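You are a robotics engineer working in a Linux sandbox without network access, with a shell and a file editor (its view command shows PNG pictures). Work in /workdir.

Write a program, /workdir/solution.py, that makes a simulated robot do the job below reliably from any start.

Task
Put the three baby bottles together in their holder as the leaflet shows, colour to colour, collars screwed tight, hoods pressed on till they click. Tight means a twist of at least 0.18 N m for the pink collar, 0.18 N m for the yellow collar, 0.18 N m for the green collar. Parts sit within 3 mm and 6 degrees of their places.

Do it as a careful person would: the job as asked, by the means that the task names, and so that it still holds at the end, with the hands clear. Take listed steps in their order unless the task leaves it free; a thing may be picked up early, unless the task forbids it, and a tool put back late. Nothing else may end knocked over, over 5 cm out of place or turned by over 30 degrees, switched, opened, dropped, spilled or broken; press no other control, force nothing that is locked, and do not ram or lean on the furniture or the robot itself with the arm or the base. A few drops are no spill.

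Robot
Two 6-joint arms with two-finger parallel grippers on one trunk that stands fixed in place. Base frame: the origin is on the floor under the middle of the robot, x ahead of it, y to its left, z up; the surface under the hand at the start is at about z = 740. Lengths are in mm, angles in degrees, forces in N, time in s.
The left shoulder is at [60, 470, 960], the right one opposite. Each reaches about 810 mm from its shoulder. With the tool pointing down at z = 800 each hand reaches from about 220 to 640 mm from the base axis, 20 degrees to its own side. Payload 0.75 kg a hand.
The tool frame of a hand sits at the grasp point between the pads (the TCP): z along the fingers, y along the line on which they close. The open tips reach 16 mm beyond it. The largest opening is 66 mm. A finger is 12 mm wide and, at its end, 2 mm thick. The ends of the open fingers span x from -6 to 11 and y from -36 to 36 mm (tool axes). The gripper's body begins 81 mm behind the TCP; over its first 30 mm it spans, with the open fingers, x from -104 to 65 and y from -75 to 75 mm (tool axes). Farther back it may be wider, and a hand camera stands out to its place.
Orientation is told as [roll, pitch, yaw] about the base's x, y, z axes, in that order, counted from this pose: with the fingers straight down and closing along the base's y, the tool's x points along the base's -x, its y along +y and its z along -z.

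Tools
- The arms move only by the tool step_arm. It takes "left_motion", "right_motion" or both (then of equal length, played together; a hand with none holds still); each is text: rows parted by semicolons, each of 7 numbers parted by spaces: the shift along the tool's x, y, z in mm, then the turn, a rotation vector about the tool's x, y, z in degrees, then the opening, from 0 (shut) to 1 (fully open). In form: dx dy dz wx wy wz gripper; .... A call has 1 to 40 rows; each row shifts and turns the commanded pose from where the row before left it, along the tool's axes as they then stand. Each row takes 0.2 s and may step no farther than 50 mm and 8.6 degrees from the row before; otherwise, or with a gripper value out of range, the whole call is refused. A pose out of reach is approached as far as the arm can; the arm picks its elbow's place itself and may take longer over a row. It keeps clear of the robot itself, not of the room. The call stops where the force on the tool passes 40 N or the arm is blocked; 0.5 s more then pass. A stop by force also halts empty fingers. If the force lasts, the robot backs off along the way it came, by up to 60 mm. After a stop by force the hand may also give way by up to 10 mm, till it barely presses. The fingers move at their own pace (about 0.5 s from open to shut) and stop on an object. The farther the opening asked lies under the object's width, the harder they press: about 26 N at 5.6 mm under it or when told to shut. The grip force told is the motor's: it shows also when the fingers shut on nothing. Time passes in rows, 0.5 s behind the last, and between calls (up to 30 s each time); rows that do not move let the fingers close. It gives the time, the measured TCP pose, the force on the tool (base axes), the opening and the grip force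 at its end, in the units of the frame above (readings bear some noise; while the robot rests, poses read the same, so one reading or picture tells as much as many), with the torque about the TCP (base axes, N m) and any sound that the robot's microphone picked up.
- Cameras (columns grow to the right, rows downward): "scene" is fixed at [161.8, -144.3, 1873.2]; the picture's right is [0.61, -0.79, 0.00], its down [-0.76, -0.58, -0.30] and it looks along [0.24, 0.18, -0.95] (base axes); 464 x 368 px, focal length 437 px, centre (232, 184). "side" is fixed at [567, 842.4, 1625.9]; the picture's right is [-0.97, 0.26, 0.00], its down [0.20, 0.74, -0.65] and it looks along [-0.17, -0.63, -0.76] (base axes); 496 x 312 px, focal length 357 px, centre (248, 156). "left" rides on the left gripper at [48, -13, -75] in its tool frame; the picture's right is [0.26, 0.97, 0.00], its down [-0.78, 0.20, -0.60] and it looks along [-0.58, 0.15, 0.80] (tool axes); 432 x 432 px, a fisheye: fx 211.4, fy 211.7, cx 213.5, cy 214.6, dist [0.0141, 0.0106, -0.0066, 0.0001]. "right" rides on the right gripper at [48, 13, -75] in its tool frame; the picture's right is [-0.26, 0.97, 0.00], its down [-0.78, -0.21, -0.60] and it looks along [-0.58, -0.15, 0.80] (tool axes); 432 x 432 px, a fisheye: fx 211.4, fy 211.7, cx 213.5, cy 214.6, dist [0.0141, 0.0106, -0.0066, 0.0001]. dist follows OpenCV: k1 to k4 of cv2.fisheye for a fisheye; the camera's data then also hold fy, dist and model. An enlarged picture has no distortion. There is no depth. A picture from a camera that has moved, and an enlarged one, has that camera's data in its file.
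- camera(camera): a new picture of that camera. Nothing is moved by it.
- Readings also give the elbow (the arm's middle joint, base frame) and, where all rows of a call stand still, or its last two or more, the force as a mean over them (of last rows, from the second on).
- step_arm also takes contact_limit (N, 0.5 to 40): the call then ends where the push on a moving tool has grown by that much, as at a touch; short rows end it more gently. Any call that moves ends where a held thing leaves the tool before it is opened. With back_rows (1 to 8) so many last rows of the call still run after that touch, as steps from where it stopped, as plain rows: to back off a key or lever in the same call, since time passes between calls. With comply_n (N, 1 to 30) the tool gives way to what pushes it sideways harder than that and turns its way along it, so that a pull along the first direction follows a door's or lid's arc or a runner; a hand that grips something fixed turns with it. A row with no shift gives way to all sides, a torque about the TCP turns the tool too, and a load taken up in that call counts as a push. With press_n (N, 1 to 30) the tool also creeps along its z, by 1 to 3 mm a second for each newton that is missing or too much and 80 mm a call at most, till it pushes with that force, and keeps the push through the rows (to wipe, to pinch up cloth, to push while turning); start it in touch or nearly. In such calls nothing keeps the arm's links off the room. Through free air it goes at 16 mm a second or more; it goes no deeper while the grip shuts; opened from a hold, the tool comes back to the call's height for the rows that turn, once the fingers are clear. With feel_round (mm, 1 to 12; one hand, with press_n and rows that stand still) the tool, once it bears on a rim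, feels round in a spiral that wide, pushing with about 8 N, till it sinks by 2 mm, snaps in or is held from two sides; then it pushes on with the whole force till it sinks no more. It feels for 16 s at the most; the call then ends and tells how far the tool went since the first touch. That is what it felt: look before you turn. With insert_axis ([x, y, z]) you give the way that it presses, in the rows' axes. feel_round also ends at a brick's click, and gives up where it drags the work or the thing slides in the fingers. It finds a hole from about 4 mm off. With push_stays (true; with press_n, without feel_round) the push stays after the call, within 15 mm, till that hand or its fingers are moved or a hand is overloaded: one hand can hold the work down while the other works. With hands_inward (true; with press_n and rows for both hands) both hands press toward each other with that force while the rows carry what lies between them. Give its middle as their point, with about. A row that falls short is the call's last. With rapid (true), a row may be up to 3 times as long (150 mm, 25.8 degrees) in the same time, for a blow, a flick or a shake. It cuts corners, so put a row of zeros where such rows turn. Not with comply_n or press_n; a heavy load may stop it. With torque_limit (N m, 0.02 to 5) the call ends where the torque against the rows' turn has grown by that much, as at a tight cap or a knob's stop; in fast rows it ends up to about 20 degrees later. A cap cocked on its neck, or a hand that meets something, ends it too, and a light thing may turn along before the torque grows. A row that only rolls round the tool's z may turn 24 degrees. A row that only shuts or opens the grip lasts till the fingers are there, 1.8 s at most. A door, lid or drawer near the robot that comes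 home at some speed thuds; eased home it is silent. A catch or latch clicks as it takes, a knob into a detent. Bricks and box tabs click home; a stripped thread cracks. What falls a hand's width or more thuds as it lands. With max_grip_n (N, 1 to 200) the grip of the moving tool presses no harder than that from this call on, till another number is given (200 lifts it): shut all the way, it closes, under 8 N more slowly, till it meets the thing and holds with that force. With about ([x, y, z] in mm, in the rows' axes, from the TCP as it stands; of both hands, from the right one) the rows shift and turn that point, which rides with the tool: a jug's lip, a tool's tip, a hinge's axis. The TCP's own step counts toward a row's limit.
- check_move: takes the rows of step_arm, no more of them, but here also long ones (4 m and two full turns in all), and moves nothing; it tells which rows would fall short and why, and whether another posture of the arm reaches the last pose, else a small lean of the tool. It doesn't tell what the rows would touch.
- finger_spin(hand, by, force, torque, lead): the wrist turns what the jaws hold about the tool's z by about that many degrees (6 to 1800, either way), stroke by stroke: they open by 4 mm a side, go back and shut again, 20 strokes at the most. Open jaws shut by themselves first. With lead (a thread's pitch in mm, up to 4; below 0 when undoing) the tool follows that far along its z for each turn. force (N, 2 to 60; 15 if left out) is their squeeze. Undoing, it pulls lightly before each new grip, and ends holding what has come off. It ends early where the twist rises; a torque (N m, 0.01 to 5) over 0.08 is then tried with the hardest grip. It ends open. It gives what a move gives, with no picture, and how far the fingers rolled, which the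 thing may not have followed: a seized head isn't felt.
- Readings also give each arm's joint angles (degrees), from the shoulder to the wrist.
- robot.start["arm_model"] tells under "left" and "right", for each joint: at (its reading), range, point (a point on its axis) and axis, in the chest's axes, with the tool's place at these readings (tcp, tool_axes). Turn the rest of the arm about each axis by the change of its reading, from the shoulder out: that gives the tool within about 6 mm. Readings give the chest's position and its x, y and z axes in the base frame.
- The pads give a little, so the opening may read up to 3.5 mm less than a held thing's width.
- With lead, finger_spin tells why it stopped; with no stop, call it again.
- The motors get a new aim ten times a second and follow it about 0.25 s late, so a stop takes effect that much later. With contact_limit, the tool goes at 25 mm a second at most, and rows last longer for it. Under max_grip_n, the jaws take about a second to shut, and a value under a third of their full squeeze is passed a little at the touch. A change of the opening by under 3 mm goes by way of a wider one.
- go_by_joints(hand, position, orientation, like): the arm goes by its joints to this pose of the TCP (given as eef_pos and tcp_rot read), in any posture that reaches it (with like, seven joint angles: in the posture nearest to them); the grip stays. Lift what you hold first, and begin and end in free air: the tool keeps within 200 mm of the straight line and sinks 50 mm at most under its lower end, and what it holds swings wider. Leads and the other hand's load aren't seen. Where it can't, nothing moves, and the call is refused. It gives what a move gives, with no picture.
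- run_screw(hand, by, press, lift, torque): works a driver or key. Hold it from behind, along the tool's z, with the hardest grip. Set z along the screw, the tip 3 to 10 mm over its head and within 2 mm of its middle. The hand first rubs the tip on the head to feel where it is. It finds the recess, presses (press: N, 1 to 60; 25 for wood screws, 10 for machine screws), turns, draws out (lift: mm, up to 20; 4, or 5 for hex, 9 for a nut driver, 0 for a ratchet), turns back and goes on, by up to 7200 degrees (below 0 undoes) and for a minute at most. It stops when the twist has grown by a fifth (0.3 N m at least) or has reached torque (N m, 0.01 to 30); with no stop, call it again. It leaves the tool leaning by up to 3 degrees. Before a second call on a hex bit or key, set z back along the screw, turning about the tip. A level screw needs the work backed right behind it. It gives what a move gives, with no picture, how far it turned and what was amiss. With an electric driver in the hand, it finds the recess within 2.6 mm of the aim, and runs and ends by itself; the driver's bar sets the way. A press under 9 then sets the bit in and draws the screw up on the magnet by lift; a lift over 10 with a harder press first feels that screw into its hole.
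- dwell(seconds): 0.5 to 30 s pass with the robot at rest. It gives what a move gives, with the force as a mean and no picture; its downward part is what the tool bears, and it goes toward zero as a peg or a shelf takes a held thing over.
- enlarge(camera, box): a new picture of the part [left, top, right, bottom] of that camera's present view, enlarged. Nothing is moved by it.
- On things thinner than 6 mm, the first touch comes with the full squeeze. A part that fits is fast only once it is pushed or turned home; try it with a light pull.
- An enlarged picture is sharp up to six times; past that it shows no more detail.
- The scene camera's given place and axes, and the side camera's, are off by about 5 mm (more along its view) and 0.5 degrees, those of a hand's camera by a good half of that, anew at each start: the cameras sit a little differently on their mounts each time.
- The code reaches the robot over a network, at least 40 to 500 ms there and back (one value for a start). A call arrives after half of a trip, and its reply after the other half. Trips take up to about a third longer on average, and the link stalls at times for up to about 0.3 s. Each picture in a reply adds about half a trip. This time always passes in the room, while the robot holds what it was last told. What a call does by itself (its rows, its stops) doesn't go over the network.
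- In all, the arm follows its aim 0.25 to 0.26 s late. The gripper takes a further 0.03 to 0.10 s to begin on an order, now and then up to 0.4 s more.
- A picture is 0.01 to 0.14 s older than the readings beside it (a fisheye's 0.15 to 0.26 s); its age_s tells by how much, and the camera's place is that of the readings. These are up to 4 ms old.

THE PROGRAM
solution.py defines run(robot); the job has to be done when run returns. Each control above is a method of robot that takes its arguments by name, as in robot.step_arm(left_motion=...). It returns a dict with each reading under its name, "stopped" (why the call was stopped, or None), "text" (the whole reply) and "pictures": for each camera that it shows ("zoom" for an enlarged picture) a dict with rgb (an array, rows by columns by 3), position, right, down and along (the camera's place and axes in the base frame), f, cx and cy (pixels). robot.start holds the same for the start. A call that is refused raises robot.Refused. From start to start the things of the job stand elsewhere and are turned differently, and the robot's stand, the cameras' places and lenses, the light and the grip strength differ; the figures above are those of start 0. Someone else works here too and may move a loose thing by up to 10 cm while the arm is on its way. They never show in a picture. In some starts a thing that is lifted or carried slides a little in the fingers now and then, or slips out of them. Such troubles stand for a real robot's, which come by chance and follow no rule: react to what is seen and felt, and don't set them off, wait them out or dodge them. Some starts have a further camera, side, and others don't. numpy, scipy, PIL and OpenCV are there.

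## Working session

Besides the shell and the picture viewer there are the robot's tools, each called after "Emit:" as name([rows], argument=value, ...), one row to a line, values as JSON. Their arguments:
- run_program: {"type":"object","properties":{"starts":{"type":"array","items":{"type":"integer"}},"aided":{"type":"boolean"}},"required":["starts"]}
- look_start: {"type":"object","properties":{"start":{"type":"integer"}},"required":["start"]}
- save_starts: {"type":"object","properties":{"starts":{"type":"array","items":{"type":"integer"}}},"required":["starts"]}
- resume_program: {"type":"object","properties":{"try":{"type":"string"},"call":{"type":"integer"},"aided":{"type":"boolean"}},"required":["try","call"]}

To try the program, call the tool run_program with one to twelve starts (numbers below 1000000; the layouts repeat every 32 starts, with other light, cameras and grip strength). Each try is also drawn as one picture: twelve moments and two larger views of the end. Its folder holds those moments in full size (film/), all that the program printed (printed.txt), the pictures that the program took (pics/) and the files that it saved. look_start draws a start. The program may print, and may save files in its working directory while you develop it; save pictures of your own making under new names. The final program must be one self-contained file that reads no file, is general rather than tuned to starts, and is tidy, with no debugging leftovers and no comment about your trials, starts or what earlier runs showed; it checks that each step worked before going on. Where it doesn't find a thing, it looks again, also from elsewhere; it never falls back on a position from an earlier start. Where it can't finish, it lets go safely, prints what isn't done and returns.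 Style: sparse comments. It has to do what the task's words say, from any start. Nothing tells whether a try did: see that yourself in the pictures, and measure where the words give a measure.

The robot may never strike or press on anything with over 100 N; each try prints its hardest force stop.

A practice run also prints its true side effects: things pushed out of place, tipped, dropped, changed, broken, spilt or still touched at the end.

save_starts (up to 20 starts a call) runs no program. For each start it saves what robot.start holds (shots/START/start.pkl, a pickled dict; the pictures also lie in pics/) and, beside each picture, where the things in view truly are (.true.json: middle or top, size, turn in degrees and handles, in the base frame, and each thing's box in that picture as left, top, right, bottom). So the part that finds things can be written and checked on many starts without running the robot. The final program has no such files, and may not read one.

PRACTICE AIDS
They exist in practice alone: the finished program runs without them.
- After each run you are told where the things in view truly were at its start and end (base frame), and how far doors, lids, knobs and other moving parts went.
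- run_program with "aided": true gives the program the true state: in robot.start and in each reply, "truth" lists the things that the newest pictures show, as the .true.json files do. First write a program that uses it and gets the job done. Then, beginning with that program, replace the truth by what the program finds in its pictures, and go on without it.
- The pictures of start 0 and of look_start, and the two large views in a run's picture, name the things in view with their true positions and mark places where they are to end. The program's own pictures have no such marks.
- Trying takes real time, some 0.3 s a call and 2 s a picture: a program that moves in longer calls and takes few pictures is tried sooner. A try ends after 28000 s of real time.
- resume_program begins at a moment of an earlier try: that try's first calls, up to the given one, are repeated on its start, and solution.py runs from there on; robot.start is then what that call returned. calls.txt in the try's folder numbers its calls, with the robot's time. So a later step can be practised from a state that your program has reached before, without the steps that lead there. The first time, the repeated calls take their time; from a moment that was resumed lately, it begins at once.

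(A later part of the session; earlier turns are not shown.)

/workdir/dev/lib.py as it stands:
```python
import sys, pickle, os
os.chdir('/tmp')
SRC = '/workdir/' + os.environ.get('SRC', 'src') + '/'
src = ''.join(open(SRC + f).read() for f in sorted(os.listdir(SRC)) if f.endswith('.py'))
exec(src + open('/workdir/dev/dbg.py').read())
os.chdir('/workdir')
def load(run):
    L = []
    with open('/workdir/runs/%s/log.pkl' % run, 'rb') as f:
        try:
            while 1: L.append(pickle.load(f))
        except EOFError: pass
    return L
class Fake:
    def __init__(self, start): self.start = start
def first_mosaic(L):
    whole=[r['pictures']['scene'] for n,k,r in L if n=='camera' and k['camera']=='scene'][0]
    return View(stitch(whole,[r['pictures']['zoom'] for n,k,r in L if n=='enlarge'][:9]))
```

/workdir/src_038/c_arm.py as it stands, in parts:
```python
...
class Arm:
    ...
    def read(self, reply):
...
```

```bash
cd /workdir && grep -v "seen\|settled" runs/038_start270/trace.txt | awk '/^\[389\]/{p=1} /^\[425\]/{p=0} p' | cut -c1-215 | head -40; echo; grep -v "seen" runs/038_start306/trace.txt | awk '/^\[67[0-9]\] STROKE/{p=1} /TAKE .* hood/{p=0} p' | cut -c1-180 | head -90;  cat > /tmp/a.py <<'E'
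exec(open('/workdir/dev/lib.py').read())
L=load('038_start306')
for n in range(688,698):
    name,k,r=L[n]
    print(n,name,r.get('left_eef_pos'),r.get('left_tcp_rot'),r.get('left_contact_force'),r.get('left_width'),[(t['centre'],t['tilt']) for t in r.get('truth') or [] if 'green collar' in t['name']])
E
python3 /tmp/a.py
```

```text
[389] COCKED hol(465 168 740 y-90 t0) bot(460 171 751 y-81 t10) tea(448 178 863 y-153 t10) tub(455 174 800 y-4 t10) col(452 176 843 y-171 t10)
[389] STROKE yellow collar [463.1 168.6 845.2] left tilt 0 way 0 span 70
[391] confirm 0.06 0.50 [-13.9   8.3   5.6] 0
[395] confirm 0.45 0.28 [ 0.5 -0.2 -0.6] 0
[397] collar grip 44.0 [-0.3 -1.3 -2.1] hol(465 168 740 y-90 t0) bot(461 171 750 y-79 t8) tea(451 176 863 y-149 t8) tub(458 172 799 y0 t8) col(454 174 842 y-164 t8)
[398] pressed 10.0 [-0.7  0.6 14. ] 44.0
[399] pressed 20.0 [ 1.6 -1.1 25.2] 44.0
[400] pressed 22.224 [ 5.7 -3.7 28.4] 44.0
[401]   >> step_arm stopped in row 10 (left hand): the torque grew by the amount asked; the commanded pose is now the measured one
[401] twist 28 turned 21 F [-1.2  1.4  0.1] T [ -4. -10.  -3.] [2.1 3.9 0.3] stopped in row 10 (left hand): the torque grew by the amount
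[402] pressed 10.0 [ 2.4 -0.   9.2] 44.0
[403] pressed 20.0 [ 2.5 -0.4 17.8] 44.0
[404] pressed 28.16 [ 8.9 -4.8 27.5] 44.0
[405]   >> step_arm stopped in row 3 (left hand): the torque grew by the amount asked; the commanded pose is now the measured one
[405] twist 20 turned 2 F [0.2 0.9 1.3] T [  5.  -7. -16.] [0.1 0.5 0.5] stopped in row 3 (left hand): the torque grew by the amount 
[408] inspect yellow collar 0.66 [-0.9  0.7  0.4] 2.8 0.67 hol(465 168 740 y-90 t0) bot(465 168 752 y-82 t0) tea(465 167 864 y-153 t0) tub(465 167 800 y-4 t0) col(465 168 845 y173 t0)
[408] TAKE green collar [583.2  61.6 739.6] 0 left tilt 24 way 312 cost 13.7
[410] confirm 0.66 0.19 [ 1.3 -1.3 -3.6] 0
[414] confirm 0.88 0.82 [ 0.2 -0.  -0.3] 0
[415] grip 52.8 [ 4.3 -1.4  0.4] col(588 60 740 y-111 t0)
[416] PUT green collar [462.6  81.4 851. ] tilt 24 way 312 cost 1.0
[418] held 0.66 0.66 [ 0.4 -0.5 -0.4] [0.5 0.3 0. ] [0. 0. 0.] [0. 0. 0.]
[420] held 0.75 0.75 [-0.1  0.1 -0. ] [-0.1  0.2  0. ] [0. 0. 0.] [0. 0. 0.]
[424] down [-0.6  0.7 -0.7] [ 2.1 -1.8  8.2] 
[428] inspect green collar 0.88 [-0.3  0.2 -0.1] 0.7 0.89 tea(466 80 864 y-28 t0) tub(466 80 800 y-106 t0) bot(466 80 752 y-30 t0) col(466 80 851 y-111 t0)
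[428] STROKE green collar [462.8  81.8 851.1] left tilt 0 way -258 span 290
[430] confirm 0.80 0.70 [-0.2 -0.1 -0.3] 0
[434] confirm 0.85 0.81 [ 0.2 -0.1  0.3] 0
[436] collar grip 52.9 [-0.3  0.   0.2] tea(465 79 865 y-28 t0) tub(465 79 801 y-106 t0) bot(466 79 753 y-30 t0) col(465 80 852 y-111 t0)
[438] twist 37 turned 290 F [ 0.4 -0.9 16.1] T [11.  6.  6.] [ 0.1  1.2 -4.1] None
[440] STROKE green collar [463.1  81.7 847.6] left tilt 6 way -276 span 246.28866702883215
[443] confirm 0.78 0.80 [ 0.1 -0.1  0.2] 0
[446] collar grip 52.8 [-0.1 -0.  -0.9] tea(464 79 864 y-32 t0) tub(464 79 800 y-110 t0) bot(464 79 752 y-34 t0) col(464 79 848 y-41 t0)
[448] twist 31 turned 246 F [-0.8  1.2 14.7] T [-5. -6.  8.] [-1.2  0.5 -3.7] None
[450] STROKE green collar [462.1  80.4 845. ] left tilt 6 way -36 span 12
[452] confirm 0.84 0.83 [-0.1  0.   0.1] 0
[454] collar grip 51.6 [ 0.6 -1.2 -2.4] tea(465 78 864 y-33 t0) tub(465 78 800 y-111 t0) bot(465 79 752 y-35 t0) col(465 79 845 y72 t0)
[459] COCKED tea(477 71 864 y-34 t7) tub(472 75 800 y-111 t7) bot(469 77 752 y-36 t7) col(474 74 843 y71 t7)
[459] STROKE green collar [461.2  81.3 845. ] left tilt 6 way -6 span 70
[461] confirm 0.15 0.29 [-0.9 -5.2 12.5] 0

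[671] STROKE green collar [597.8  46.7 845.6] left tilt 36 way 0 span 24
[673] confirm 0.87 0.87 [ 0.1  0.  -0.1] 0
[675] settled 2 [ 0.  -0.3 -0.1] 0.1
[676] collar grip 52.6 [-0.3  0.2  0.3] tub(600 52 800 y-73 t0) tea(600 52 864 y-179 t0) bot(601 51 752 y150 t0) col(600 52 846 y-115 t0)
[678] twist 4 turned 24 F [ 8.2 -7.8 17.4] T [-4.  2.  9.] [-0.8  0.3 -0.2] None
[680] STROKE green collar [597.9  47.  845.4] left tilt 36 way -6 span 66
[682] confirm 0.86 0.85 [-0.4 -0.   0.3] 0
[683] settled 1 [0.6 0.2 0.7] 0.2
[684] collar grip 44.0 [-1.4  0.4 -0.3] tub(600 51 800 y-75 t1) tea(600 51 864 y-178 t1) bot(600 50 752 y148 t1) col(600 51 846 y-141 t1)
[685] pressed 10.0 [ 0.8  0.5 13.7] 44.0
[686] pressed 20.0 [-1.9  3.7 22.5] 44.0
[687] pressed 24.384 [ 3.5 -1.8 28.4] 44.0
[688]   >> step_arm stopped in row 10 (left hand): the force on the tool passed its limit at 40 N (the readings are from after the stop); the commanded pose is now the measured one
[688] twist 26 turned 19 F [-4.   3.9  0.9] T [-27. -20.  -8.] [-0.7  0.3  0.2] stopped in row 10 (left hand): the force on the tool passed 
[689] STROKE green collar [596.7  45.7 845.2] left tilt 36 way -6 span 66
[691] confirm 0.88 0.89 [-0.5 -0.   0.5] 0
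[694] settled 3 [ 0.4 -0.  -0.2] 0.2
[695] collar grip 0.0 [-0.4 -1.8  7.7] bot(615 50 752 y154 t16)
[695] TROUBLE the grip on the green collar is wrong
[697] STROKE green collar [597.8  46.6 845.2] left tilt 36 way -6 span 66
[699] confirm 0.90 0.11 [0.  0.1 0.2] 0
[703] confirm 0.84 0.83 [ 0.   0.  -0.1] 0
[706] settled 3 [-0.  -0.4 -0.9] 0.2
[707] collar grip 44.0 [ 0.5 -1.   4.9] tub(601 50 802 y-66 t0) tea(601 50 866 y-162 t0) bot(601 50 754 y153 t0) col(601 50 847 y-169 t0)
[708] pressed 10.0 [ 6.3 -6.  14.9] 44.0
[709] pressed 20.0 [-3.5  5.2 22.2] 44.0
[710] pressed 24.648 [ 2.  -0.7 27.4] 44.0
[711]   >> step_arm stopped in row 18 (left hand): the torque grew by the amount asked; the commanded pose is now the measured one
[711] twist 26 turned 43 F [ 5.5 -3.6  2. ] T [15. 28. -5.] [-1.   0.9 -2.8] stopped in row 18 (left hand): the torque grew by the amount
[712] pressed 10.0 [-4.5  3.9  7.2] 44.0
[713] pressed 20.0 [ 6.7 -4.2 19.3] 44.0
[714] pressed 26.96 [ 5.1 -2.9 27.2] 44.0
[715] twist 10 turned 25 F [-9.5  6.1 24.8] T [ -4. -40.  22.] [0.2 3.4 0.5] None
[717] STROKE green collar [597.7  46.2 845. ] left tilt 36 way -6 span 66
[719] confirm 0.84 0.85 [-0.1 -0.   0.1] 0
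[723] settled 4 [ 0.3  0.4 -0.4] 0.4
[724] collar grip 45.1 [-0.2  0.   0.1] tub(600 50 800 y-92 t1) tea(600 49 864 y171 t1) bot(601 50 752 y128 t1) col(601 50 845 y120 t1)
[725] pressed 10.0 [ 5.2 -5.2 14.1] 45.1
[726] pressed 20.0 [-3.5  4.1 21.6] 45.1
[727] pressed 26.752000000000002 [ 5.  -4.3 31.1] 45.1
[728]   >> step_arm stopped in row 3 (left hand): the force on the tool passed its limit at 40 N (the readings are from after the stop); the commanded pose is now the measured one
[728] twist 26 turned 0 F [-9.7  9.1 -0.8] T [-19.  -2.  -9.] [-0.  -0.2  2.4] stopped in row 3 (left hand): the force on the tool passed i
[729] STROKE green collar [597.3  45.4 845. ] left tilt 36 way -6 span 66
[731] confirm 0.87 0.87 [-0.2  0.   0.3] 0
[734] settled 3 [-0.2 -0.2 -0.5] 0.3
[735] collar grip 45.1 [ 0.6  0.3 -0.5] tub(601 51 800 y-90 t0) tea(601 51 864 y174 t0) bot(601 51 752 y130 t0) col(601 51 845 y123 t0)
[736] pressed 10.0 [-2.2  2.6 13.4] 44.9
[737] pressed 20.0 [-0.   0.5 22.3] 44.9
[738] pressed 24.936 [ 13.2 -12.4  31.4] 44.9
[739]   >> step_arm stopped in row 4 (left hand): the torque grew by the amount asked; the commanded pose is now the measured one
[739] twist 26 turned 5 F [ 2.7 -3.5 -0.4] T [-9.  3. -3.] [ 1.1 -0.9  0. ] stopped in row 4 (left hand): the torque grew by the amount 
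[740] pressed 10.0 [-5.5  6.2 10. ] 44.9
[741] pressed 20.0 [-0.8  2.6 18.8] 44.9
[742]   >> step_arm stopped in row 6 (left hand): the force on the tool passed its limit at 40 N (the readings are from after the stop); the commanded pose is now the measured one
[743] STROKE green collar [597.4  46.  845. ] left tilt 36 way -6 span 66
[745] confirm 0.88 0.89 [ 0.  -0.  -0.1] 0
[749] settled 4 [ 0.4  0.4 -1.5] 0.5
[750] collar grip 43.6 [-0.3 -1.1  4.5] tub(601 49 800 y-83 t2) tea(602 47 864 y-180 t2) bot(601 50 752 y136 t2) col(602 48 845 y129 t2)
[751] pressed 10.0 [-2.4  1.9 14.8] 43.6
[752] pressed 19.784 [ 4.5 -4.  24.8] 43.6
[753] pressed 21.536 [ 2.4 -1.3 25.5] 43.6
[754]   >> step_arm stopped in row 16 (left hand): the torque grew by the amount asked; the commanded pose is now the measured one
[754] twist 26 turned 36 F [ 2.2 -1.7  0.7] T [11. 24. -2.] [ 0.7  0.1 -0. ] stopped in row 16 (left hand): the torque grew by the amount
[755] pressed 10.0 [ 1.6 -0.6 11.8] 43.6
[756] pressed 20.0 [ 0.2  0.7 23. ] 43.6
[757] pressed 23.168 [ 0.9  0.4 26.6] 43.6
[758]   >> step_arm stopped in row 3 (left hand): the torque grew by the amount asked; the commanded pose is now the measured one
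[758] twist 12 turned 4 F [ 8.6 -6.5  2.9] T [ 8. 24.  0.] [-1.1  1.9  0. ] stopped in row 3 (left hand): the torque grew by the amount 
[761] inspect green collar 0.88 [ 0.5 -0.2 -0.8] 1.0 0.88 tub(599 51 800 y-120 t0) tea(599 51 864 y143 t0) bot(600 51 752 y100 t0) col(600 51 845 y92 t0)
688 step_arm [592.4, 48.4, 883.1] [6.0, -35.3, -30.4] [-4.0, 3.9, 0.9] 44.0 [([598.0, 54.0, 859.0], 2)]
689 step_arm [592.0, 47.9, 884.8] [5.9, -35.2, -30.1] [-1.7, 2.5, -0.4] 66.0 [([601.0, 52.0, 858.0], 0)]
690 step_arm [598.5, 41.7, 894.6] [4.4, -39.1, -10.3] [-10.1, 9.6, -0.9] 66.0 [([601.0, 52.0, 858.0], 0)]
691 camera None None None None [([601.0, 52.0, 858.0], 0)]
692 step_arm [596.4, 42.9, 883.4] [4.6, -38.0, -11.0] [2.4, -3.7, 1.9] 66.0 [([601.0, 52.0, 858.0], 0)]
693 step_arm [596.2, 43.3, 888.2] [4.5, -38.2, -10.7] [12.0, -11.5, -3.1] 66.0 [([601.0, 52.0, 858.0], 0)]
694 step_arm [596.9, 44.8, 886.2] [4.6, -38.0, -10.7] [2.2, -1.9, 2.4] 66.0 [([601.0, 52.0, 858.0], 0)]
695 step_arm [597.0, 42.8, 893.6] [4.4, -38.9, -10.7] [-9.2, 7.7, 7.4] 0.0 [([629.0, 48.0, 864.0], 16)]
696 step_arm [595.4, 44.2, 885.2] [4.9, -38.0, -10.9] [-8.4, 8.9, 2.1] 50.6 [([608.0, 49.0, 859.0], 5)]
697 step_arm [595.9, 45.7, 945.2] [2.1, -41.4, -8.8] [12.1, -12.5, 0.2] 49.5 [([601.0, 51.0, 858.0], 0)]
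```

```bash
cd /workdir; ls; wc -l src/*; cat dev/final.sh; cat dev/sub.py; diff -r src src_038 && echo same
```

```text
__pycache__
dev
pics
runs
shots
solution.py
src
src_025
src_026
src_027
src_028
src_029
src_030
src_031
src_033
src_035
src_036
src_038
start0
  188 src/a_geo.py
  182 src/b_view.py
  167 src/b_w_find.py
  287 src/c_arm.py
  356 src/d_world.py
  214 src/e_plan.py
  646 src/f_job.py
 2040 total
#!/bin/bash
cd /workdir
(cat src/*.py | grep -v '#DBG$'; printf '\n\ndef run(robot):\n    Job(robot).run()\n') > solution.py; python3 -m py_compile solution.py
def sub(f,a,b):
    f='/workdir/src/'+{'G':'a_geo.py','V':'b_view.py','F':'b_w_find.py','A':'c_arm.py','W':'d_world.py','P':'e_plan.py','J':'f_job.py'}[f]
    s=open(f).read(); assert s.count(a)==1,(f,s.count(a),a); open(f,'w').write(s.replace(a,b))
def between(f,a,z,b):
    f='/workdir/src/'+{'G':'a_geo.py','V':'b_view.py','F':'b_w_find.py','A':'c_arm.py','W':'d_world.py','P':'e_plan.py','J':'f_job.py'}[f]
    s=open(f).read(); assert s.count(a)==1,(f,s.count(a),a); i=s.index(a); j=s.index(z,i+1) if z else len(s); open(f,'w').write(s[:i]+b+s[j:])
same
```

```bash
cd /workdir; sed -n 1,420p src/f_job.py
```

```text
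# ---------------------------------------------------------------- the job

PARKED = {'left': np.array([85, -45, 135, 0, 85, 0.0]), 'right': np.array([-15, -45, 135, 0, 85, 0.0])}
OUTLOOKS = {'left': (((400, 200), 0, 0), ((380, 60), 15, 70), ((440, 380), 10, -70), ((380, 500), 0, 0)),
            'right': (((420, -150), 10, -70), ((360, -20), 15, 60), ((380, -200), 0, 0))}
THREAD_TURN, THREAD_PITCH, COLLAR_DROP = 546.0, 4.0, 6.0
TIGHT = 0.22


class Job:
    def __init__(self, robot):
        self.world = World(robot)
        self.out, self.unsure, self.target, self.tries = set(self.world.arms), [], None, Counter()
        self.fast = set()  # collars that are tight and hoods that have clicked

    def count(self, *what):
        self.tries[what] += 1
        return self.tries[what]

    # getting about

    def park(self, arm):
        if arm in self.out:
            arm.move(route(arm, *arm.pose_at(PARKED[arm.side]), self.world.ground()))
            self.out.remove(arm)

    def travel(self, arm, p, R):
        for other in self.world.arms:
            if other is not arm:
                self.park(other)
        self.out.add(arm)
        arm.move(route(arm, p, R, self.world.ground()), rest=1)

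    def withdraw(self, arm, height):
        """Straight up as far as the arm's reach allows, then leaning."""
        p, R = arm.pose()
        steps = np.arange(height, 0, -3)
        straight = steps[arm.margin(p + UP * steps[:, None], R) > min(0.5, arm.margin(p, R) - 1)].max(initial=0)
        path = arm.line(p + UP * straight, R, 12)
        if straight < height:
            path += arm.line(*raised(arm, p, R, p[2] + height), 12, (p + UP * straight, R))
        arm.move(path, rest=1)

    def look_at(self, point, tried):
        """Look at a point from a side that isn't among the tried headings."""
        R = tool(TILTS[:6, None], HEADINGS)
        p = point + UP * 95 - heading(HEADINGS) * 60
        seen = sum((20 * ramp(angle(heading(HEADINGS), heading(way)), 80, 0) for way in tried), 0)
        ground = self.world.ground()
        crowd = ground.cost(p[:, None] + hand_points(OPEN) @ np.swapaxes(R, -1, -2))
        cost = np.array([strain(arm, p, R) + seen + crowd for arm in self.world.arms])
        side, tilt, way = np.unravel_index(cost.argmin(), cost.shape)
        tried.append(HEADINGS[way])
        arm = self.world.arms[side]
        self.travel(arm, p[way], R[tilt, way])
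        return arm, self.world.look(arm)

    # finding the parts

    def overlook(self):
        for arm in self.world.arms:
            self.park(arm)
        return self.world.look_from_above()

    def look_round(self, arm, shift=0.0):
        for (x, y), tilt, yaw in OUTLOOKS[arm.side]:
            p = np.array([x, y + shift, 950.0])
            self.travel(arm, p, tool(tilt, bearing(p - arm.shoulder)) @ rot_z(-yaw))
            yield self.world.look(arm)

    def survey(self, needed):
        """Find the needed parts: from above, then with the hand cameras, which this also calibrates."""
        world = self.world
        for attempt in range(3):
            above = self.overlook()
            for arm in world.arms[::-1]:
                if arm.doubt() > 0.6 or any(part.state == 'lost' for part in needed):
                    for view in self.look_round(arm, (0, 40, -40)[attempt]):
                        if view.placed and attempt:
                            world.follow_holder(view, arm)
                            world.search(view, arm, fallen=True, least=0.4 - 0.1 * attempt)
            world.observe(above, world.scene)
            world.clutter.add(above, world.standing(), world.plate())
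            if all(arm.doubt() < 0.6 for arm in world.arms) and all(part.state != 'lost' for part in needed):
                return
        world.refuted.clear()

    def examine(self, part):
        """See from two sides how a fallen or propped part rests."""
        world, first, tried = self.world, part.at(part.p), []
        views = [self.look_at(first.middle, tried)[1] for _ in range(2)]
        others = [other for other in world.standing() if other is not part]
        guesses = [first] + [solid for view in views for lying in (False, True)
                             for _, solid in candidates(view, part.kind, part.colour, others, lying)[:4]]
        plain = [fit(views, guess, others, [5, 5, 1], [2, 2, 12] if guess.lean > 20 else 0) for guess in guesses]
        plain, askew = (max(fits, key=lambda item: item[1] * all(apart(item[0], other) for other in others))
                        for fits in (plain, [propped(views, guess, others) for guess in guesses]))
        solid, support = askew if askew[1] > plain[1] + 0.05 else plain
        note('examined', part, '%.2f' % support, solid.middle, round(solid.lean), round(bearing(solid.axis)), truth_near(solid.middle, 60))  #DBG
        part.put(solid if support > 0.42 else first, [1.5, 1.5, 1])
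        part.examined, part.missed = True, 0
        if support <= 0.42:
            world.lose(part)

    def tell_bottles_apart(self):
        """Give each loose bottle the colour of its band; gives the pairs of bottle and stack."""
        bottles = [part for part in self.world.having('loose') if part.kind == 'bottle']
        free = [i for i, stack in enumerate(self.world.stacks) if len(stack) == 1]
        tried = {bottle: [] for bottle in bottles}
        for _ in range(3 * len(bottles)):
            bottle = min(bottles, key=lambda part: np.diff(np.sort(part.votes))[-1] + 0.2 * len(tried[part]))
            if np.diff(np.sort(bottle.votes))[-1] > 0.5 or bottle.state != 'loose':
                break
            self.look_at(bottle.p + bottle.axis * 80, tried[bottle])
        order = max(itertools.permutations(free, len(bottles)),
                    key=lambda order: sum(bottle.votes[i] for bottle, i in zip(bottles, order)))
        return [(bottle, self.world.stacks[i]) for bottle, i in zip(bottles, order)]

    # taking and putting

    def confirm(self, arm, part, again=False):
        """Look at a part that is about to be gripped; when it was just seen from above, a fainter outline will do."""
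        world = self.world
        view = world.look(arm)
        solid, support = fit([view], part, world.standing(), 5, 6 * (part.lean > 2), FAR_REACHES)
        note('confirm %.2f %.2f' % (view.support.get(part, 0), support), solid.p - part.p, round(solid.lean))  #DBG
        in_place, fitted = view.support.get(part, 0), part.state == 'fitted'
        faint = 0.1 < max(support, in_place) < 0.5 and part.lean < 2 and not fitted and not again
        if faint and self.count('faint', part) == 1:
            part.state, part.examined = 'loose', False
            raise Changed('the %s needs a closer look' % part)
        if support > max(0.45, in_place + (0.1 if part.lean < 2 else -0.05)):
            part.put(solid, [1, 1, 1], 'fitted' if fitted else 'loose')
        elif in_place < (0.25 if again else 0.4):
            if fitted:
                self.unsure += [stack for stack in world.stacks if part in stack]
            else:
                world.lose(part)
            raise Trouble("the %s isn't where it was" % part)

    def take(self, arm, part, tilt):
        world, kind = self.world, part.kind
        turns, cost = grasps(arm, part, world.ground(column(world, part)), 15)
        way, planned, above = cost[tilt].argmin(), part.at(part.p), approach_height(part)
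        note('TAKE', part, part.p, round(part.lean), arm.side, 'tilt', TILTS[tilt], 'way', HEADINGS[way], 'cost %.1f' % cost[tilt, way])  #DBG

        def grasp():
            R = align(planned.axis, part.axis) @ turns[tilt, way]
            return grip_point(part) + part.axis * toe(kind, TILTS[tilt]) - R @ pad(kind), R

        p, R = grasp()
        arm.grip = 1.0
        self.travel(arm, *raised(arm, p, R, p[2] + above))
        self.confirm(arm, part)
        if norm(part.middle - planned.middle) > 15 or angle(part.axis, planned.axis) > 20:
            raise Changed('the %s has moved' % part)
        arm.grip = opening(kind) / OPEN
        part.shunned += (R,)
        self.descend(arm, *grasp(), above)
        for _ in range(3):
            self.confirm(arm, part, again=True)
            arm.settle(*grasp(), pad(kind), 1.0)
            arm.set_grip(0)
            p, R = arm.pose()
            note('grip', arm.width, R.T @ (grasp()[0] - p), truth_near(part.p, 25))  #DBG
            if -5 < arm.width - 2 * GRIPS[kind].radius < 2:
                break
            arm.set_grip(opening(kind))
        else:
            raise Trouble('the grip on the %s is wrong' % part)
        arm.held, part.state, part.shunned = part, 'held', ()
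        arm.set_hold(part.at(part.p + R[:, 1] * (R[:, 1] @ (p - grip_point(part)))))
        self.withdraw(arm, 15 + (self.rise_off(part) if part.p[2] > TABLE + 5 else 0))

    def rise_off(self, part):
        stacked = any(norm(stack[0].p[:2] - part.p[:2]) < 20 for stack in self.world.stacks)
        return SEATS[part.kind].clear if stacked else 0

    def descend(self, arm, p, R, height):
        """Come down onto a pose from over it, in stages so short that a touch stays light."""
        over = raised(arm, p, R, p[2] + height)
        path = arm.line(*over, 8) if norm(over[0] - arm.pose()[0]) > 1.5 else []
        for z in np.linspace(height, 0, int(height / 20) + 2)[1:]:
            stage = raised(arm, p, R, p[2] + z) if z else (p, R)
            path += arm.line(*stage, 9, over)
            for _ in range(2):
                arm.move(path)
                off, path = arm.pose()[0] - stage[0], arm.line(*stage, 9)
                if max(norm(off[:2]), off[2]) < 7:
                    break
            else:
                raise Trouble('the %s hand is blocked' % arm.side)
            path, over = [], stage

    def put(self, arm, stack, spot):
        """Lower the held part onto its stack, or onto a spot on the table, and let go."""
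        world, part = self.world, arm.held
        seat = Seat(0, 4, 8, 3) if spot else SEATS[part.kind]
        goal = (lambda: spot) if spot else (lambda: seated(part, stack))
        turns, cost = grasps(arm, goal(), world.ground([] if spot else stack), seat.clear + 6)
        tilt = tilt_in_hand(arm)
        turned = turns[tilt, cost[tilt].argmin()]
        note('PUT', part, goal().p, 'tilt', TILTS[tilt], 'way', HEADINGS[cost[tilt].argmin()], 'cost %.1f' % cost[tilt].min())  #DBG

        def pose(lift):
            # a teat settles by itself, so it may lean a little where the arm's reach ends
            leans = np.arange(5 if part.kind == 'teat' else 1)
            R = leaning(arm, goal().p, align(turned @ arm.hold[1][:, 2], goal().axis) @ turned, leans)
            met = stack[-1] if lift > 9 and not spot else goal()
            p = np.r_[met.p[:2], goal().p[2] + lift] - R @ arm.hold[0]
            best = np.argmax(np.minimum(arm.margin(p, R), 4))
            return p[best], R[best]

        def height():
            return arm.load().middle[2] - goal().middle[2]

        def check_hold(limit):
            if angle(arm.load().axis, goal().axis) > limit or arm.margin(*pose(0)) < -2:
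                raise Trouble('the %s has turned in the fingers' % part)

        self.travel(arm, *pose(seat.clear + 6))
        view = world.look(arm)
        if not spot and max(view.support.get(below, 0) for below in stack) < 0.4:
            raise Trouble("the %s isn't where it was" % stack[-1])
        if spot and any(not apart(spot, other) for other in world.standing()):
            raise Trouble('the place for the %s is taken' % part)
        check_hold(20)
        if norm((pose(0)[0] - arm.pose()[0])[:2]) > 3 or angle(arm.load().axis, goal().axis) > 4:
            arm.move(arm.line(*pose(seat.clear + 6), 6))
        inward = -0.4 * heading(bearing(goal().p - arm.shoulder))
        arm.heard, miss, low = '', inward, 0
        clicks = part.kind == 'hood' and not spot
        for attempt in range(8):
            over = min(seat.entry + 3.5, 8 if low else np.inf)
            p, R = pose(over)
            arm.move(arm.line(p + miss, R, 8))
            if not spot:
                mouth = arm.hold[0] + arm.hold[1][:, 2] * 42 * (part.kind == 'vent')
                world.look(arm)
                if not low:
                    check_hold(8)
                p, R = pose(over)
                arm.settle(p + miss, R, mouth, 1.5)
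            for lift in (seat.entry - 6, 0) if over > 13 else (0,):
                p, R = pose(lift)
                arm.follow(arm.line(p + miss * (lift > 0 or over < 13), R, 3, arm.pose_at(arm.centre)), push=0)
                if height() > lift + 4:
                    break
            else:
                arm.press(seat.push)
                if clicks and not arm.clicked():
                    arm.press(seat.push + 7)
            note('down', arm.load().p - goal().p, arm.force, arm.heard)  #DBG
            # a part that is nearly home may already hold on to the bottle, so it isn't lifted far again
            low += height() < (4 if clicks else 15 if spot and attempt else 7)
            if (arm.clicked() if clicks else height() < 2.8) or low > (0 if spot else 2):
                break
            miss = inward + 1.0 * heading(137.5 * attempt) * (attempt > 0)
            arm.ease_off()
            world.loosen(stack[1:] if stack else [], 1.0)
        if not low and not (clicks and arm.clicked()):
            raise Trouble('the %s would not go down' % part)
        arm.ease_off(0.3 if part.kind == 'teat' else -0.3)
        placed = arm.load()
        self.let_go(arm, opening(part.kind))
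        if spot:
            part.put(spot.at(np.r_[placed.p[:2], spot.p[2]]), [1.5, 1.5, 0.7])
            part.examined, part.stopovers = spot.lean < 1 and placed.p[2] < spot.p[2] + 7, part.stopovers + 1
        else:
            part.put(goal(), [1.2, 1.2, 0.7], 'fitted')
            self.jolted(stack)
            stack.append(part)
            part.to_turn = THREAD_TURN
            if clicks and arm.clicked():
                self.fast.add(part)
        self.withdraw(arm, approach_height(part))

    def jolted(self, stack):
        """Admit that a touch has moved the bottle in its ring, and the holder a little."""
        self.world.loosen(stack[1:], 1.0, 0.25)
        self.world.loosen([each[0] for each in self.world.stacks], 0.5, 0.1)

    def let_go(self, arm, width=OPEN):
        arm.held = None
        arm.set_grip(width)

    def inspect(self, stack, arm=None):
        """See that the top part of a stack sits straight in its place; else press it home or count it as loose."""
        world, part, tried, views = self.world, stack[-1], [], []
        others = [other for other in world.standing() if other is not part]
        for least in (0.45, 0.45, 0.3):
            views.append(world.look(arm) if arm and not views else self.look_at(part.middle + UP * 10, tried)[1])
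            goal = seated(part, stack[:-1])
            goal.p -= UP * COLLAR_DROP * ramp(part.to_turn, THREAD_TURN, 0)
            _, straight = fit(views, goal, others, [1, 1, 0.5], 0.5, (4, 3, 2, 2))
            solid, support = fit(views, goal, others, [2, 2, 2], 1 if part.kind == 'hood' else 3, (12, 8, 5, 3, 2, 2))
            if max(support, straight) < 0.45:
                cocked = [fit(views, guess, others, 2, 3, (12, 8, 5, 3, 2, 2)) for guess in tipped(goal, stack[0])]
                solid, support = max([(solid, support)] + cocked, key=lambda item: item[1] - 0.2 * (item[0] is not solid))
            off = solid.middle - goal.middle
            note('inspect', part, '%.2f' % support, off, '%.1f' % solid.lean, '%.2f' % straight, truth_near(part.p, 25))  #DBG
            within = solid.lean < 4.5 and norm(off[:2]) < 3 and abs(off[2]) < 2.5
            if max(support, straight) > least and (within or straight > support - 0.02):
                return
        if norm(off[:2]) > 3 and self.count('doubt', part) == 1:
            self.overlook()
            return self.inspect(stack)
        failures = self.count('seat', part)
        sunk = part.kind in ('collar', 'hood') and support > 0.45 and off[2] < 7 and solid.lean < 15
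        if sunk and failures < 3:
            part.put(solid, [1, 1, 1], 'fitted')
            self.press_home(stack)
            self.unsure.append(stack)
        elif part in self.fast or part.to_turn < THREAD_TURN:
            print("The %s holds fast, but its seat can't be confirmed." % part)
        else:
            stack.pop().put(solid, [2, 2, 2], 'loose' if support > 0.3 else 'lost')
            self.unsure.append(stack)
            raise Trouble("the %s doesn't sit right" % part)

    def press_home(self, stack):
        """Grip a collar or hood as it sits, bring it over the middle of its ring and press it down."""
        part = stack[-1]
        arm = self.grip_top(stack, 5, 12)[0]
        arm.heard = ''
        arm.move(arm.shifted((stack[0].p - part.middle) * [1, 1, 0], 2))
        arm.press(SEATS[part.kind].push + 10)
        if part.kind == 'collar':
            self.fast.discard(part)
        elif arm.clicked():
            self.fast.add(part)
        arm.ease_off()
        self.let_go(arm)
        part.put(part.at(np.r_[stack[0].p[:2], part.p[2]], np.eye(3)), [1.5, 1.5, 2], 'fitted')
        self.jolted(stack)
        self.withdraw(arm, 50)

    # screwing

    def plan_stroke(self, stack, over_foot, span):
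        """Arm, tilt and run of headings for turning the collar clockwise by up to span degrees."""
        ground, ways = self.world.ground(stack), np.arange(0, -720, -6)
        p, R = round_collar(stack[-1], over_foot, TILTS[:7, None], ways)
        crowd = np.tile(ground.cost(p[:, :60, None] + hand_points(OPEN) @ np.swapaxes(R[:, :60], -1, -2)), 2)
        options = []
        for arm in self.world.arms:
            q = arm.joints_for(p, R)
            margin = np.minimum(arm.margin(p, R), arm.margin(p + UP * 12, R))
            fine = (margin > 2) & (crowd < 14) & (np.abs(q[..., 3]) < 60)
            cost = strain(arm, p, R) + crowd
            for tilt, first in zip(*np.nonzero(fine[:, :60])):
                steps = np.argmin(np.r_[fine[tilt, first:first + int(span / 6) + 2], False]) - 1
                if steps > 1:
                    worth = min(steps * 6, span) / (6 + cost[tilt, first:first + steps + 1].mean())
                    options.append((worth, arm, TILTS[tilt], ways[first], min(steps * 6, span)))
        if not options:
            raise Trouble('no hand can turn the %s' % stack[-1])
        return max(options, key=lambda option: option[0])[1:]

    def grip_top(self, stack, over_foot, span):
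        """Grip a collar or hood that far over its foot; gives the arm, its way round and the degrees it can turn."""
        collar = stack[-1]
        arm, tilt, way, span = self.plan_stroke(stack, over_foot, span)
        tip = fingertip(tilt, over_foot)
        note('STROKE', collar, collar.p, arm.side, 'tilt', tilt, 'way', way, 'span', span)  #DBG

        def pose():
            return round_collar(collar, over_foot, tilt, way)

        if norm(arm.pose()[0] - pose()[0]) < 25 and arm.grip == 1 and self.is_clear(arm, *pose(), stack):
            arm.move(self.round_about(arm, *pose(), tip), rest=1)
        else:
            arm.grip = 1.0
            self.travel(arm, *raised(arm, *pose(), TABLE + 185))
            self.confirm(arm, collar)
            self.descend(arm, *pose(), TABLE + 185 - pose()[0][2])
        self.confirm(arm, collar)
        arm.settle(*pose(), tip, 0.8)
        arm.set_grip(0)
        note('collar grip', arm.width, arm.pose()[0] - pose()[0], truth_near(collar.p, 25))  #DBG
        if not 41 < arm.width < 56:
            raise Trouble('the grip on the %s is wrong' % collar)
        return arm, self.circling(arm, tip), span

    def round_about(self, arm, p, R, tip):
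        """Joint positions that turn the open hand round the collar to a pose."""
        p0, R0 = arm.pose()
        tilts = angle(R0[:, 2], -UP), angle(R[:, 2], -UP)
        ways = np.array([bearing(R0[:, 1]), bearing(R[:, 1])]) - 90
        rolls = arm.q[5], arm.joints_for(p, R)[5]
        ways[1] += 360 * np.round((ways[0] - (rolls[1] - rolls[0]) - ways[1]) / 360)
        s = eased(int(max(abs(ways[1] - ways[0]), 1.5 * abs(tilts[1] - tilts[0])) / 6) + 3)
        turns = tool(tilts[0] + s[:, 0] * (tilts[1] - tilts[0]), ways[0] + s[:, 0] * (ways[1] - ways[0]))
        return list(arm.joints_for((1 - s) * (p0 + R0 @ tip) + s * (p + R @ tip) - turns @ tip, turns))

    def is_clear(self, arm, p, R, stack):
        path = np.array(self.round_about(arm, p, R, np.array([TIP_X, 0, TIP_Z])))
        X = np.array([at + hand_points(OPEN) @ turned.T for at, turned in map(arm.pose_at, path)])
        return np.minimum(path - JOINT_LO, JOINT_HI - path).min() > 0.5 and self.world.ground(stack).cost(X).max() < 16

    @staticmethod
    def circling(arm, tip):
        """Gives the joint positions for the present grip turned clockwise about the collar's axis."""
        p, R = arm.pose()
        centre = p + R @ tip

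        def circle(degrees, drop=0):
            turned = rot_z(-degrees)
            return arm.joints_for(centre + turned @ (p - centre) - np.multiply.outer(drop, UP), turned @ R)

        return circle

    @staticmethod
    def twist(arm, path, torque):
        """Turn the gripped collar, pressing on; gives the degrees turned and the reason of a stop."""
        before = bearing(arm.pose()[1][:, 1])
        p, R = arm.pose(); centre = p + R @ [TIP_X, 0, TIP_Z]  #DBG
        stopped = arm.follow(path, push=arm.push, rest=3, torque_limit=torque)
```

```bash
cd /workdir; sed -n 420,650p src/f_job.py
```

```text
        stopped = arm.follow(path, push=arm.push, rest=3, torque_limit=torque)
        turned = (before - bearing(arm.pose()[1][:, 1]) + 20) % 360 - 20
        note('twist', len(path), 'turned %.0f' % turned, 'F', arm.force, 'T', np.round(arm.torque * 100), arm.pose()[0] + arm.pose()[1] @ R.T @ (centre - p) - centre, stopped and stopped[:60])  #DBG
        return turned, stopped

    def unhand(self, arm, stack, turned):
        collar = stack[-1]
        arm.ease_off()
        arm.set_grip(OPEN)
        lowest = TABLE + SEATS['collar'].height - COLLAR_DROP
        collar.p = np.r_[collar.p[:2], max(collar.p[2] - turned * THREAD_PITCH / 360, lowest)]
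        self.jolted(stack)

    @staticmethod
    def bear_down(arm, at, load):
        """Push on the gripped collar until the force reads about that load; False where that was stopped."""
        push = 10.0
        for _ in range(4):
            if arm.press(push, 3, at):
                return False
            note('pressed', arm.push, arm.force, arm.width)  #DBG
            if arm.force[2] > load - 2 or push > 34:
                break
            push += min(0.8 * (load - arm.force[2]), 10)
        return True

    def screw(self, stack):
        """Run the collar down and tighten it, pressing so that the bottle can't spin in its ring."""
        collar, load = stack[-1], 28.0
        while collar.to_turn > 35:
            arm, circle, span = self.grip_top(stack, 5, min(collar.to_turn - 10, 290))
            a = np.linspace(0, span, int(span / 8) + 2)[1:]
            arm.press(11)
            turned, stopped = self.twist(arm, circle(a, a * THREAD_PITCH / 360), 0.15)
            self.unhand(arm, stack, turned)
            collar.to_turn -= max(turned, 120 if stopped else 25)
        for _ in range(14):
            arm, circle, span = self.grip_top(stack, 18, 70)
            total, stopped = 0.0, None
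            for _ in range(2):
                if not self.bear_down(arm, circle(total), load):
                    stopped = 'force'
                    break
                turned, stopped = self.twist(arm, circle(total + np.arange(2.5, max(span - total, 25) + 1, 2.5)), TIGHT)
                total += turned
                if 'torque' not in str(stopped):
                    break
            self.unhand(arm, stack, total)
            if 'torque' in str(stopped):
                self.fast.add(collar)
                collar.to_turn = 0
                self.withdraw(arm, 42)
                return self.inspect(stack, arm)
            load = np.clip(load + (-1.5 if stopped else 2), 22, 35)
        raise Trouble('the %s would not get tight' % collar)

    # the order of work

    def covering(self, stack):
        """The loose parts that rest on a stack."""
        return [part for part in self.world.having('loose') if norm((part.middle - stack[0].p)[:2]) < 25]

    def pairs(self, kind):
        """The loose parts of a kind with the stacks that they go on; one that rests askew on its stack comes first."""
        if kind == 'bottle':
            return self.tell_bottles_apart()
        parts = [part for part in self.world.having('loose') if part.kind == kind]
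        stacks = [stack for stack in self.world.stacks if len(stack) == ORDER.index(kind) + 1]
        pairs = [(part, stack) for part in parts for stack in stacks if part.colour in (None, stack[0].colour)]
        return [(part, stack) for part, stack in pairs if part in self.covering(stack)] or pairs

    def choose(self, kind, planner):
        """The next part, its stack and its move."""
        pairs = self.pairs(kind)
        if not pairs:
            raise Trouble('found no %s' % kind)
        cost = {(part, stack[0]): min(planner.direct(part, stack).cost, planner.taking(part).min() + 20)
                for part, stack in pairs}
        count = min(len({key[k] for key in cost}) for k in (0, 1))
        matchings = [some for some in itertools.combinations(cost, count)
                     if all(len(set(keys)) == count for keys in zip(*some))]
        chosen = min(matchings, key=lambda some: sum(map(cost.get, some)))
        part, stack = min((pair for pair in pairs if (pair[0], pair[1][0]) in chosen),
                          key=lambda pair: planner.taking(pair[0]).min())
        return part, stack, planner.next_move(part, stack)

    def clear_away(self, parts, planner):
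        """Bring one of the parts to a free place, if that can be done."""
        for part in parts:
            move = planner.aside(part)
            if move.cost < IMPOSSIBLE:
                self.target = None
                self.take(move.arm, part, move.tilt)
                self.deliver(move.arm, move.spot)
                return True
        return False

    def deliver(self, arm, spot):
        self.put(arm, self.target, spot)
        if not spot:
            self.inspect(self.target, arm)

    def step(self):
        """Do the next thing that the leaflet asks for; gives False when all is done."""
        world = self.world
        for part in world.having('loose'):
            if not part.examined:
                self.examine(part)
                return True
        if self.unsure:
            stack = self.unsure.pop()
            covering = self.covering(stack)
            if not covering and len(stack) > 1:
                self.inspect(stack)
            elif covering and self.tries['seat', covering[0]] > 1 and self.clear_away(covering, Planner(world)):
                self.unsure.append(stack)
            return True
        for stack in world.stacks:
            if len(stack) == 5 and stack[-1] not in self.fast:
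                self.screw(stack)
                return True
            if len(stack) == 6 and stack[-1] not in self.fast and self.count('click', stack[-1]) < 3:
                self.press_home(stack)
                return True
        done = min(len(stack) for stack in world.stacks) - 1
        if done == len(ORDER):
            return False
        kind = ORDER[done]
        needed = [part for part in world.having('lost') if part.kind in ('ring', kind)]
        if needed:
            self.survey(needed)
            if any(not part.examined for part in world.having('loose')):
                return True
        planner = Planner(world)
        if kind == 'bottle' and self.clear_away(planner.shut_in_later(), planner):
            return True
        part, self.target, move = self.choose(kind, planner)
        strays = [other for other in self.covering(self.target) if other is not part]
        if self.clear_away(itertools.chain(strays, planner.in_the_way(part)), planner):
            return True
        if move.cost > IMPOSSIBLE:
            part.examined = False
            raise Trouble('no hand can bring the %s to its place' % part)
        self.take(move.arm, part, move.tilt)
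        self.deliver(move.arm, move.spot)
        return True

    def free_hands(self):
        for arm in self.out:
            arm.ease_off()
            if not arm.held:
                self.let_go(arm, max(arm.width + 14, 50))
            self.withdraw(arm, 60)

    def set_aside(self, arm):
        """Put the held part on the table: upright if its turn in the fingers allows, else as straight as can be."""
        key = self.world.arms.index(arm), tilt_in_hand(arm)
        for askew, limit in ((False, 25), (True, IMPOSSIBLE)):
            spots = sorted(Planner(self.world).spots(arm.held, askew), key=lambda option: option[1][key])
            if spots and spots[0][1][key] < limit:
                return self.put(arm, None, spots[0][0])
        raise Trouble('there is no place for the %s' % arm.held)

    def recover(self, trouble):
        """After a step has failed: get clear, see how things stand, and deal with what a hand still holds."""
        world = self.world
        self.free_hands()
        holding = [arm for arm in world.arms if arm.held]
        if holding or isinstance(trouble, Dropped):
            self.overlook()
        if isinstance(trouble, Dropped):
            self.unsure = list(world.stacks)
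        for arm in holding:
            part, key = arm.held, (world.arms.index(arm), tilt_in_hand(arm))
            cost = Planner(world).putting(part, self.target) if self.target else None
            if self.target and self.count('put', part) % 2 and cost[key] < min(cost.min() + 7, 25):
                self.deliver(arm, None)
            else:
                self.unsure += [self.target] if self.target else []
                self.set_aside(arm)

    def work(self):
        trouble, patience = None, 20
        for count in range(120):
            try:
                if not count:
                    self.survey(self.world.parts)
                if trouble:
                    self.recover(trouble)
                trouble = None
                if not self.step():
                    return
            except Changed as change:
                print('Planning anew: %s.' % change)
                note('CHANGED', change)  #DBG
            except (Trouble, self.world.robot.Refused) as error:
                print('Trying again: %s.' % error)
                note('TROUBLE', error)  #DBG
                trouble, patience = error, patience - 1
                if not patience:
                    return

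    def missing(self):
        for stack in self.world.stacks:
            if len(stack) > 4 and stack[-1] not in self.fast:
                yield ('tightening the %s' if len(stack) == 5 else 'pressing the %s on till it clicks') % stack[-1]
            yield from ('fitting the %s %s' % (stack[0].colour, kind) for kind in ORDER[len(stack) - 1:])

    def run(self):
        refusals = Trouble, self.world.robot.Refused
        try:
            self.work()
        except Exception as error:
            print('Stopping: %r' % error)
            import traceback; note('CRASH', traceback.format_exc())  #DBG
        missing = list(self.missing())
        if missing:
            with suppress(*refusals):
                self.free_hands()
        for arm in self.world.arms:
            for _ in range(3):
                with suppress(*refusals):
                    if arm.held:
                        self.set_aside(arm)
            with suppress(*refusals):
                self.park(arm)
        print('Not done: %s.' % ', '.join(missing) if missing else 'All three bottles are assembled.')
```

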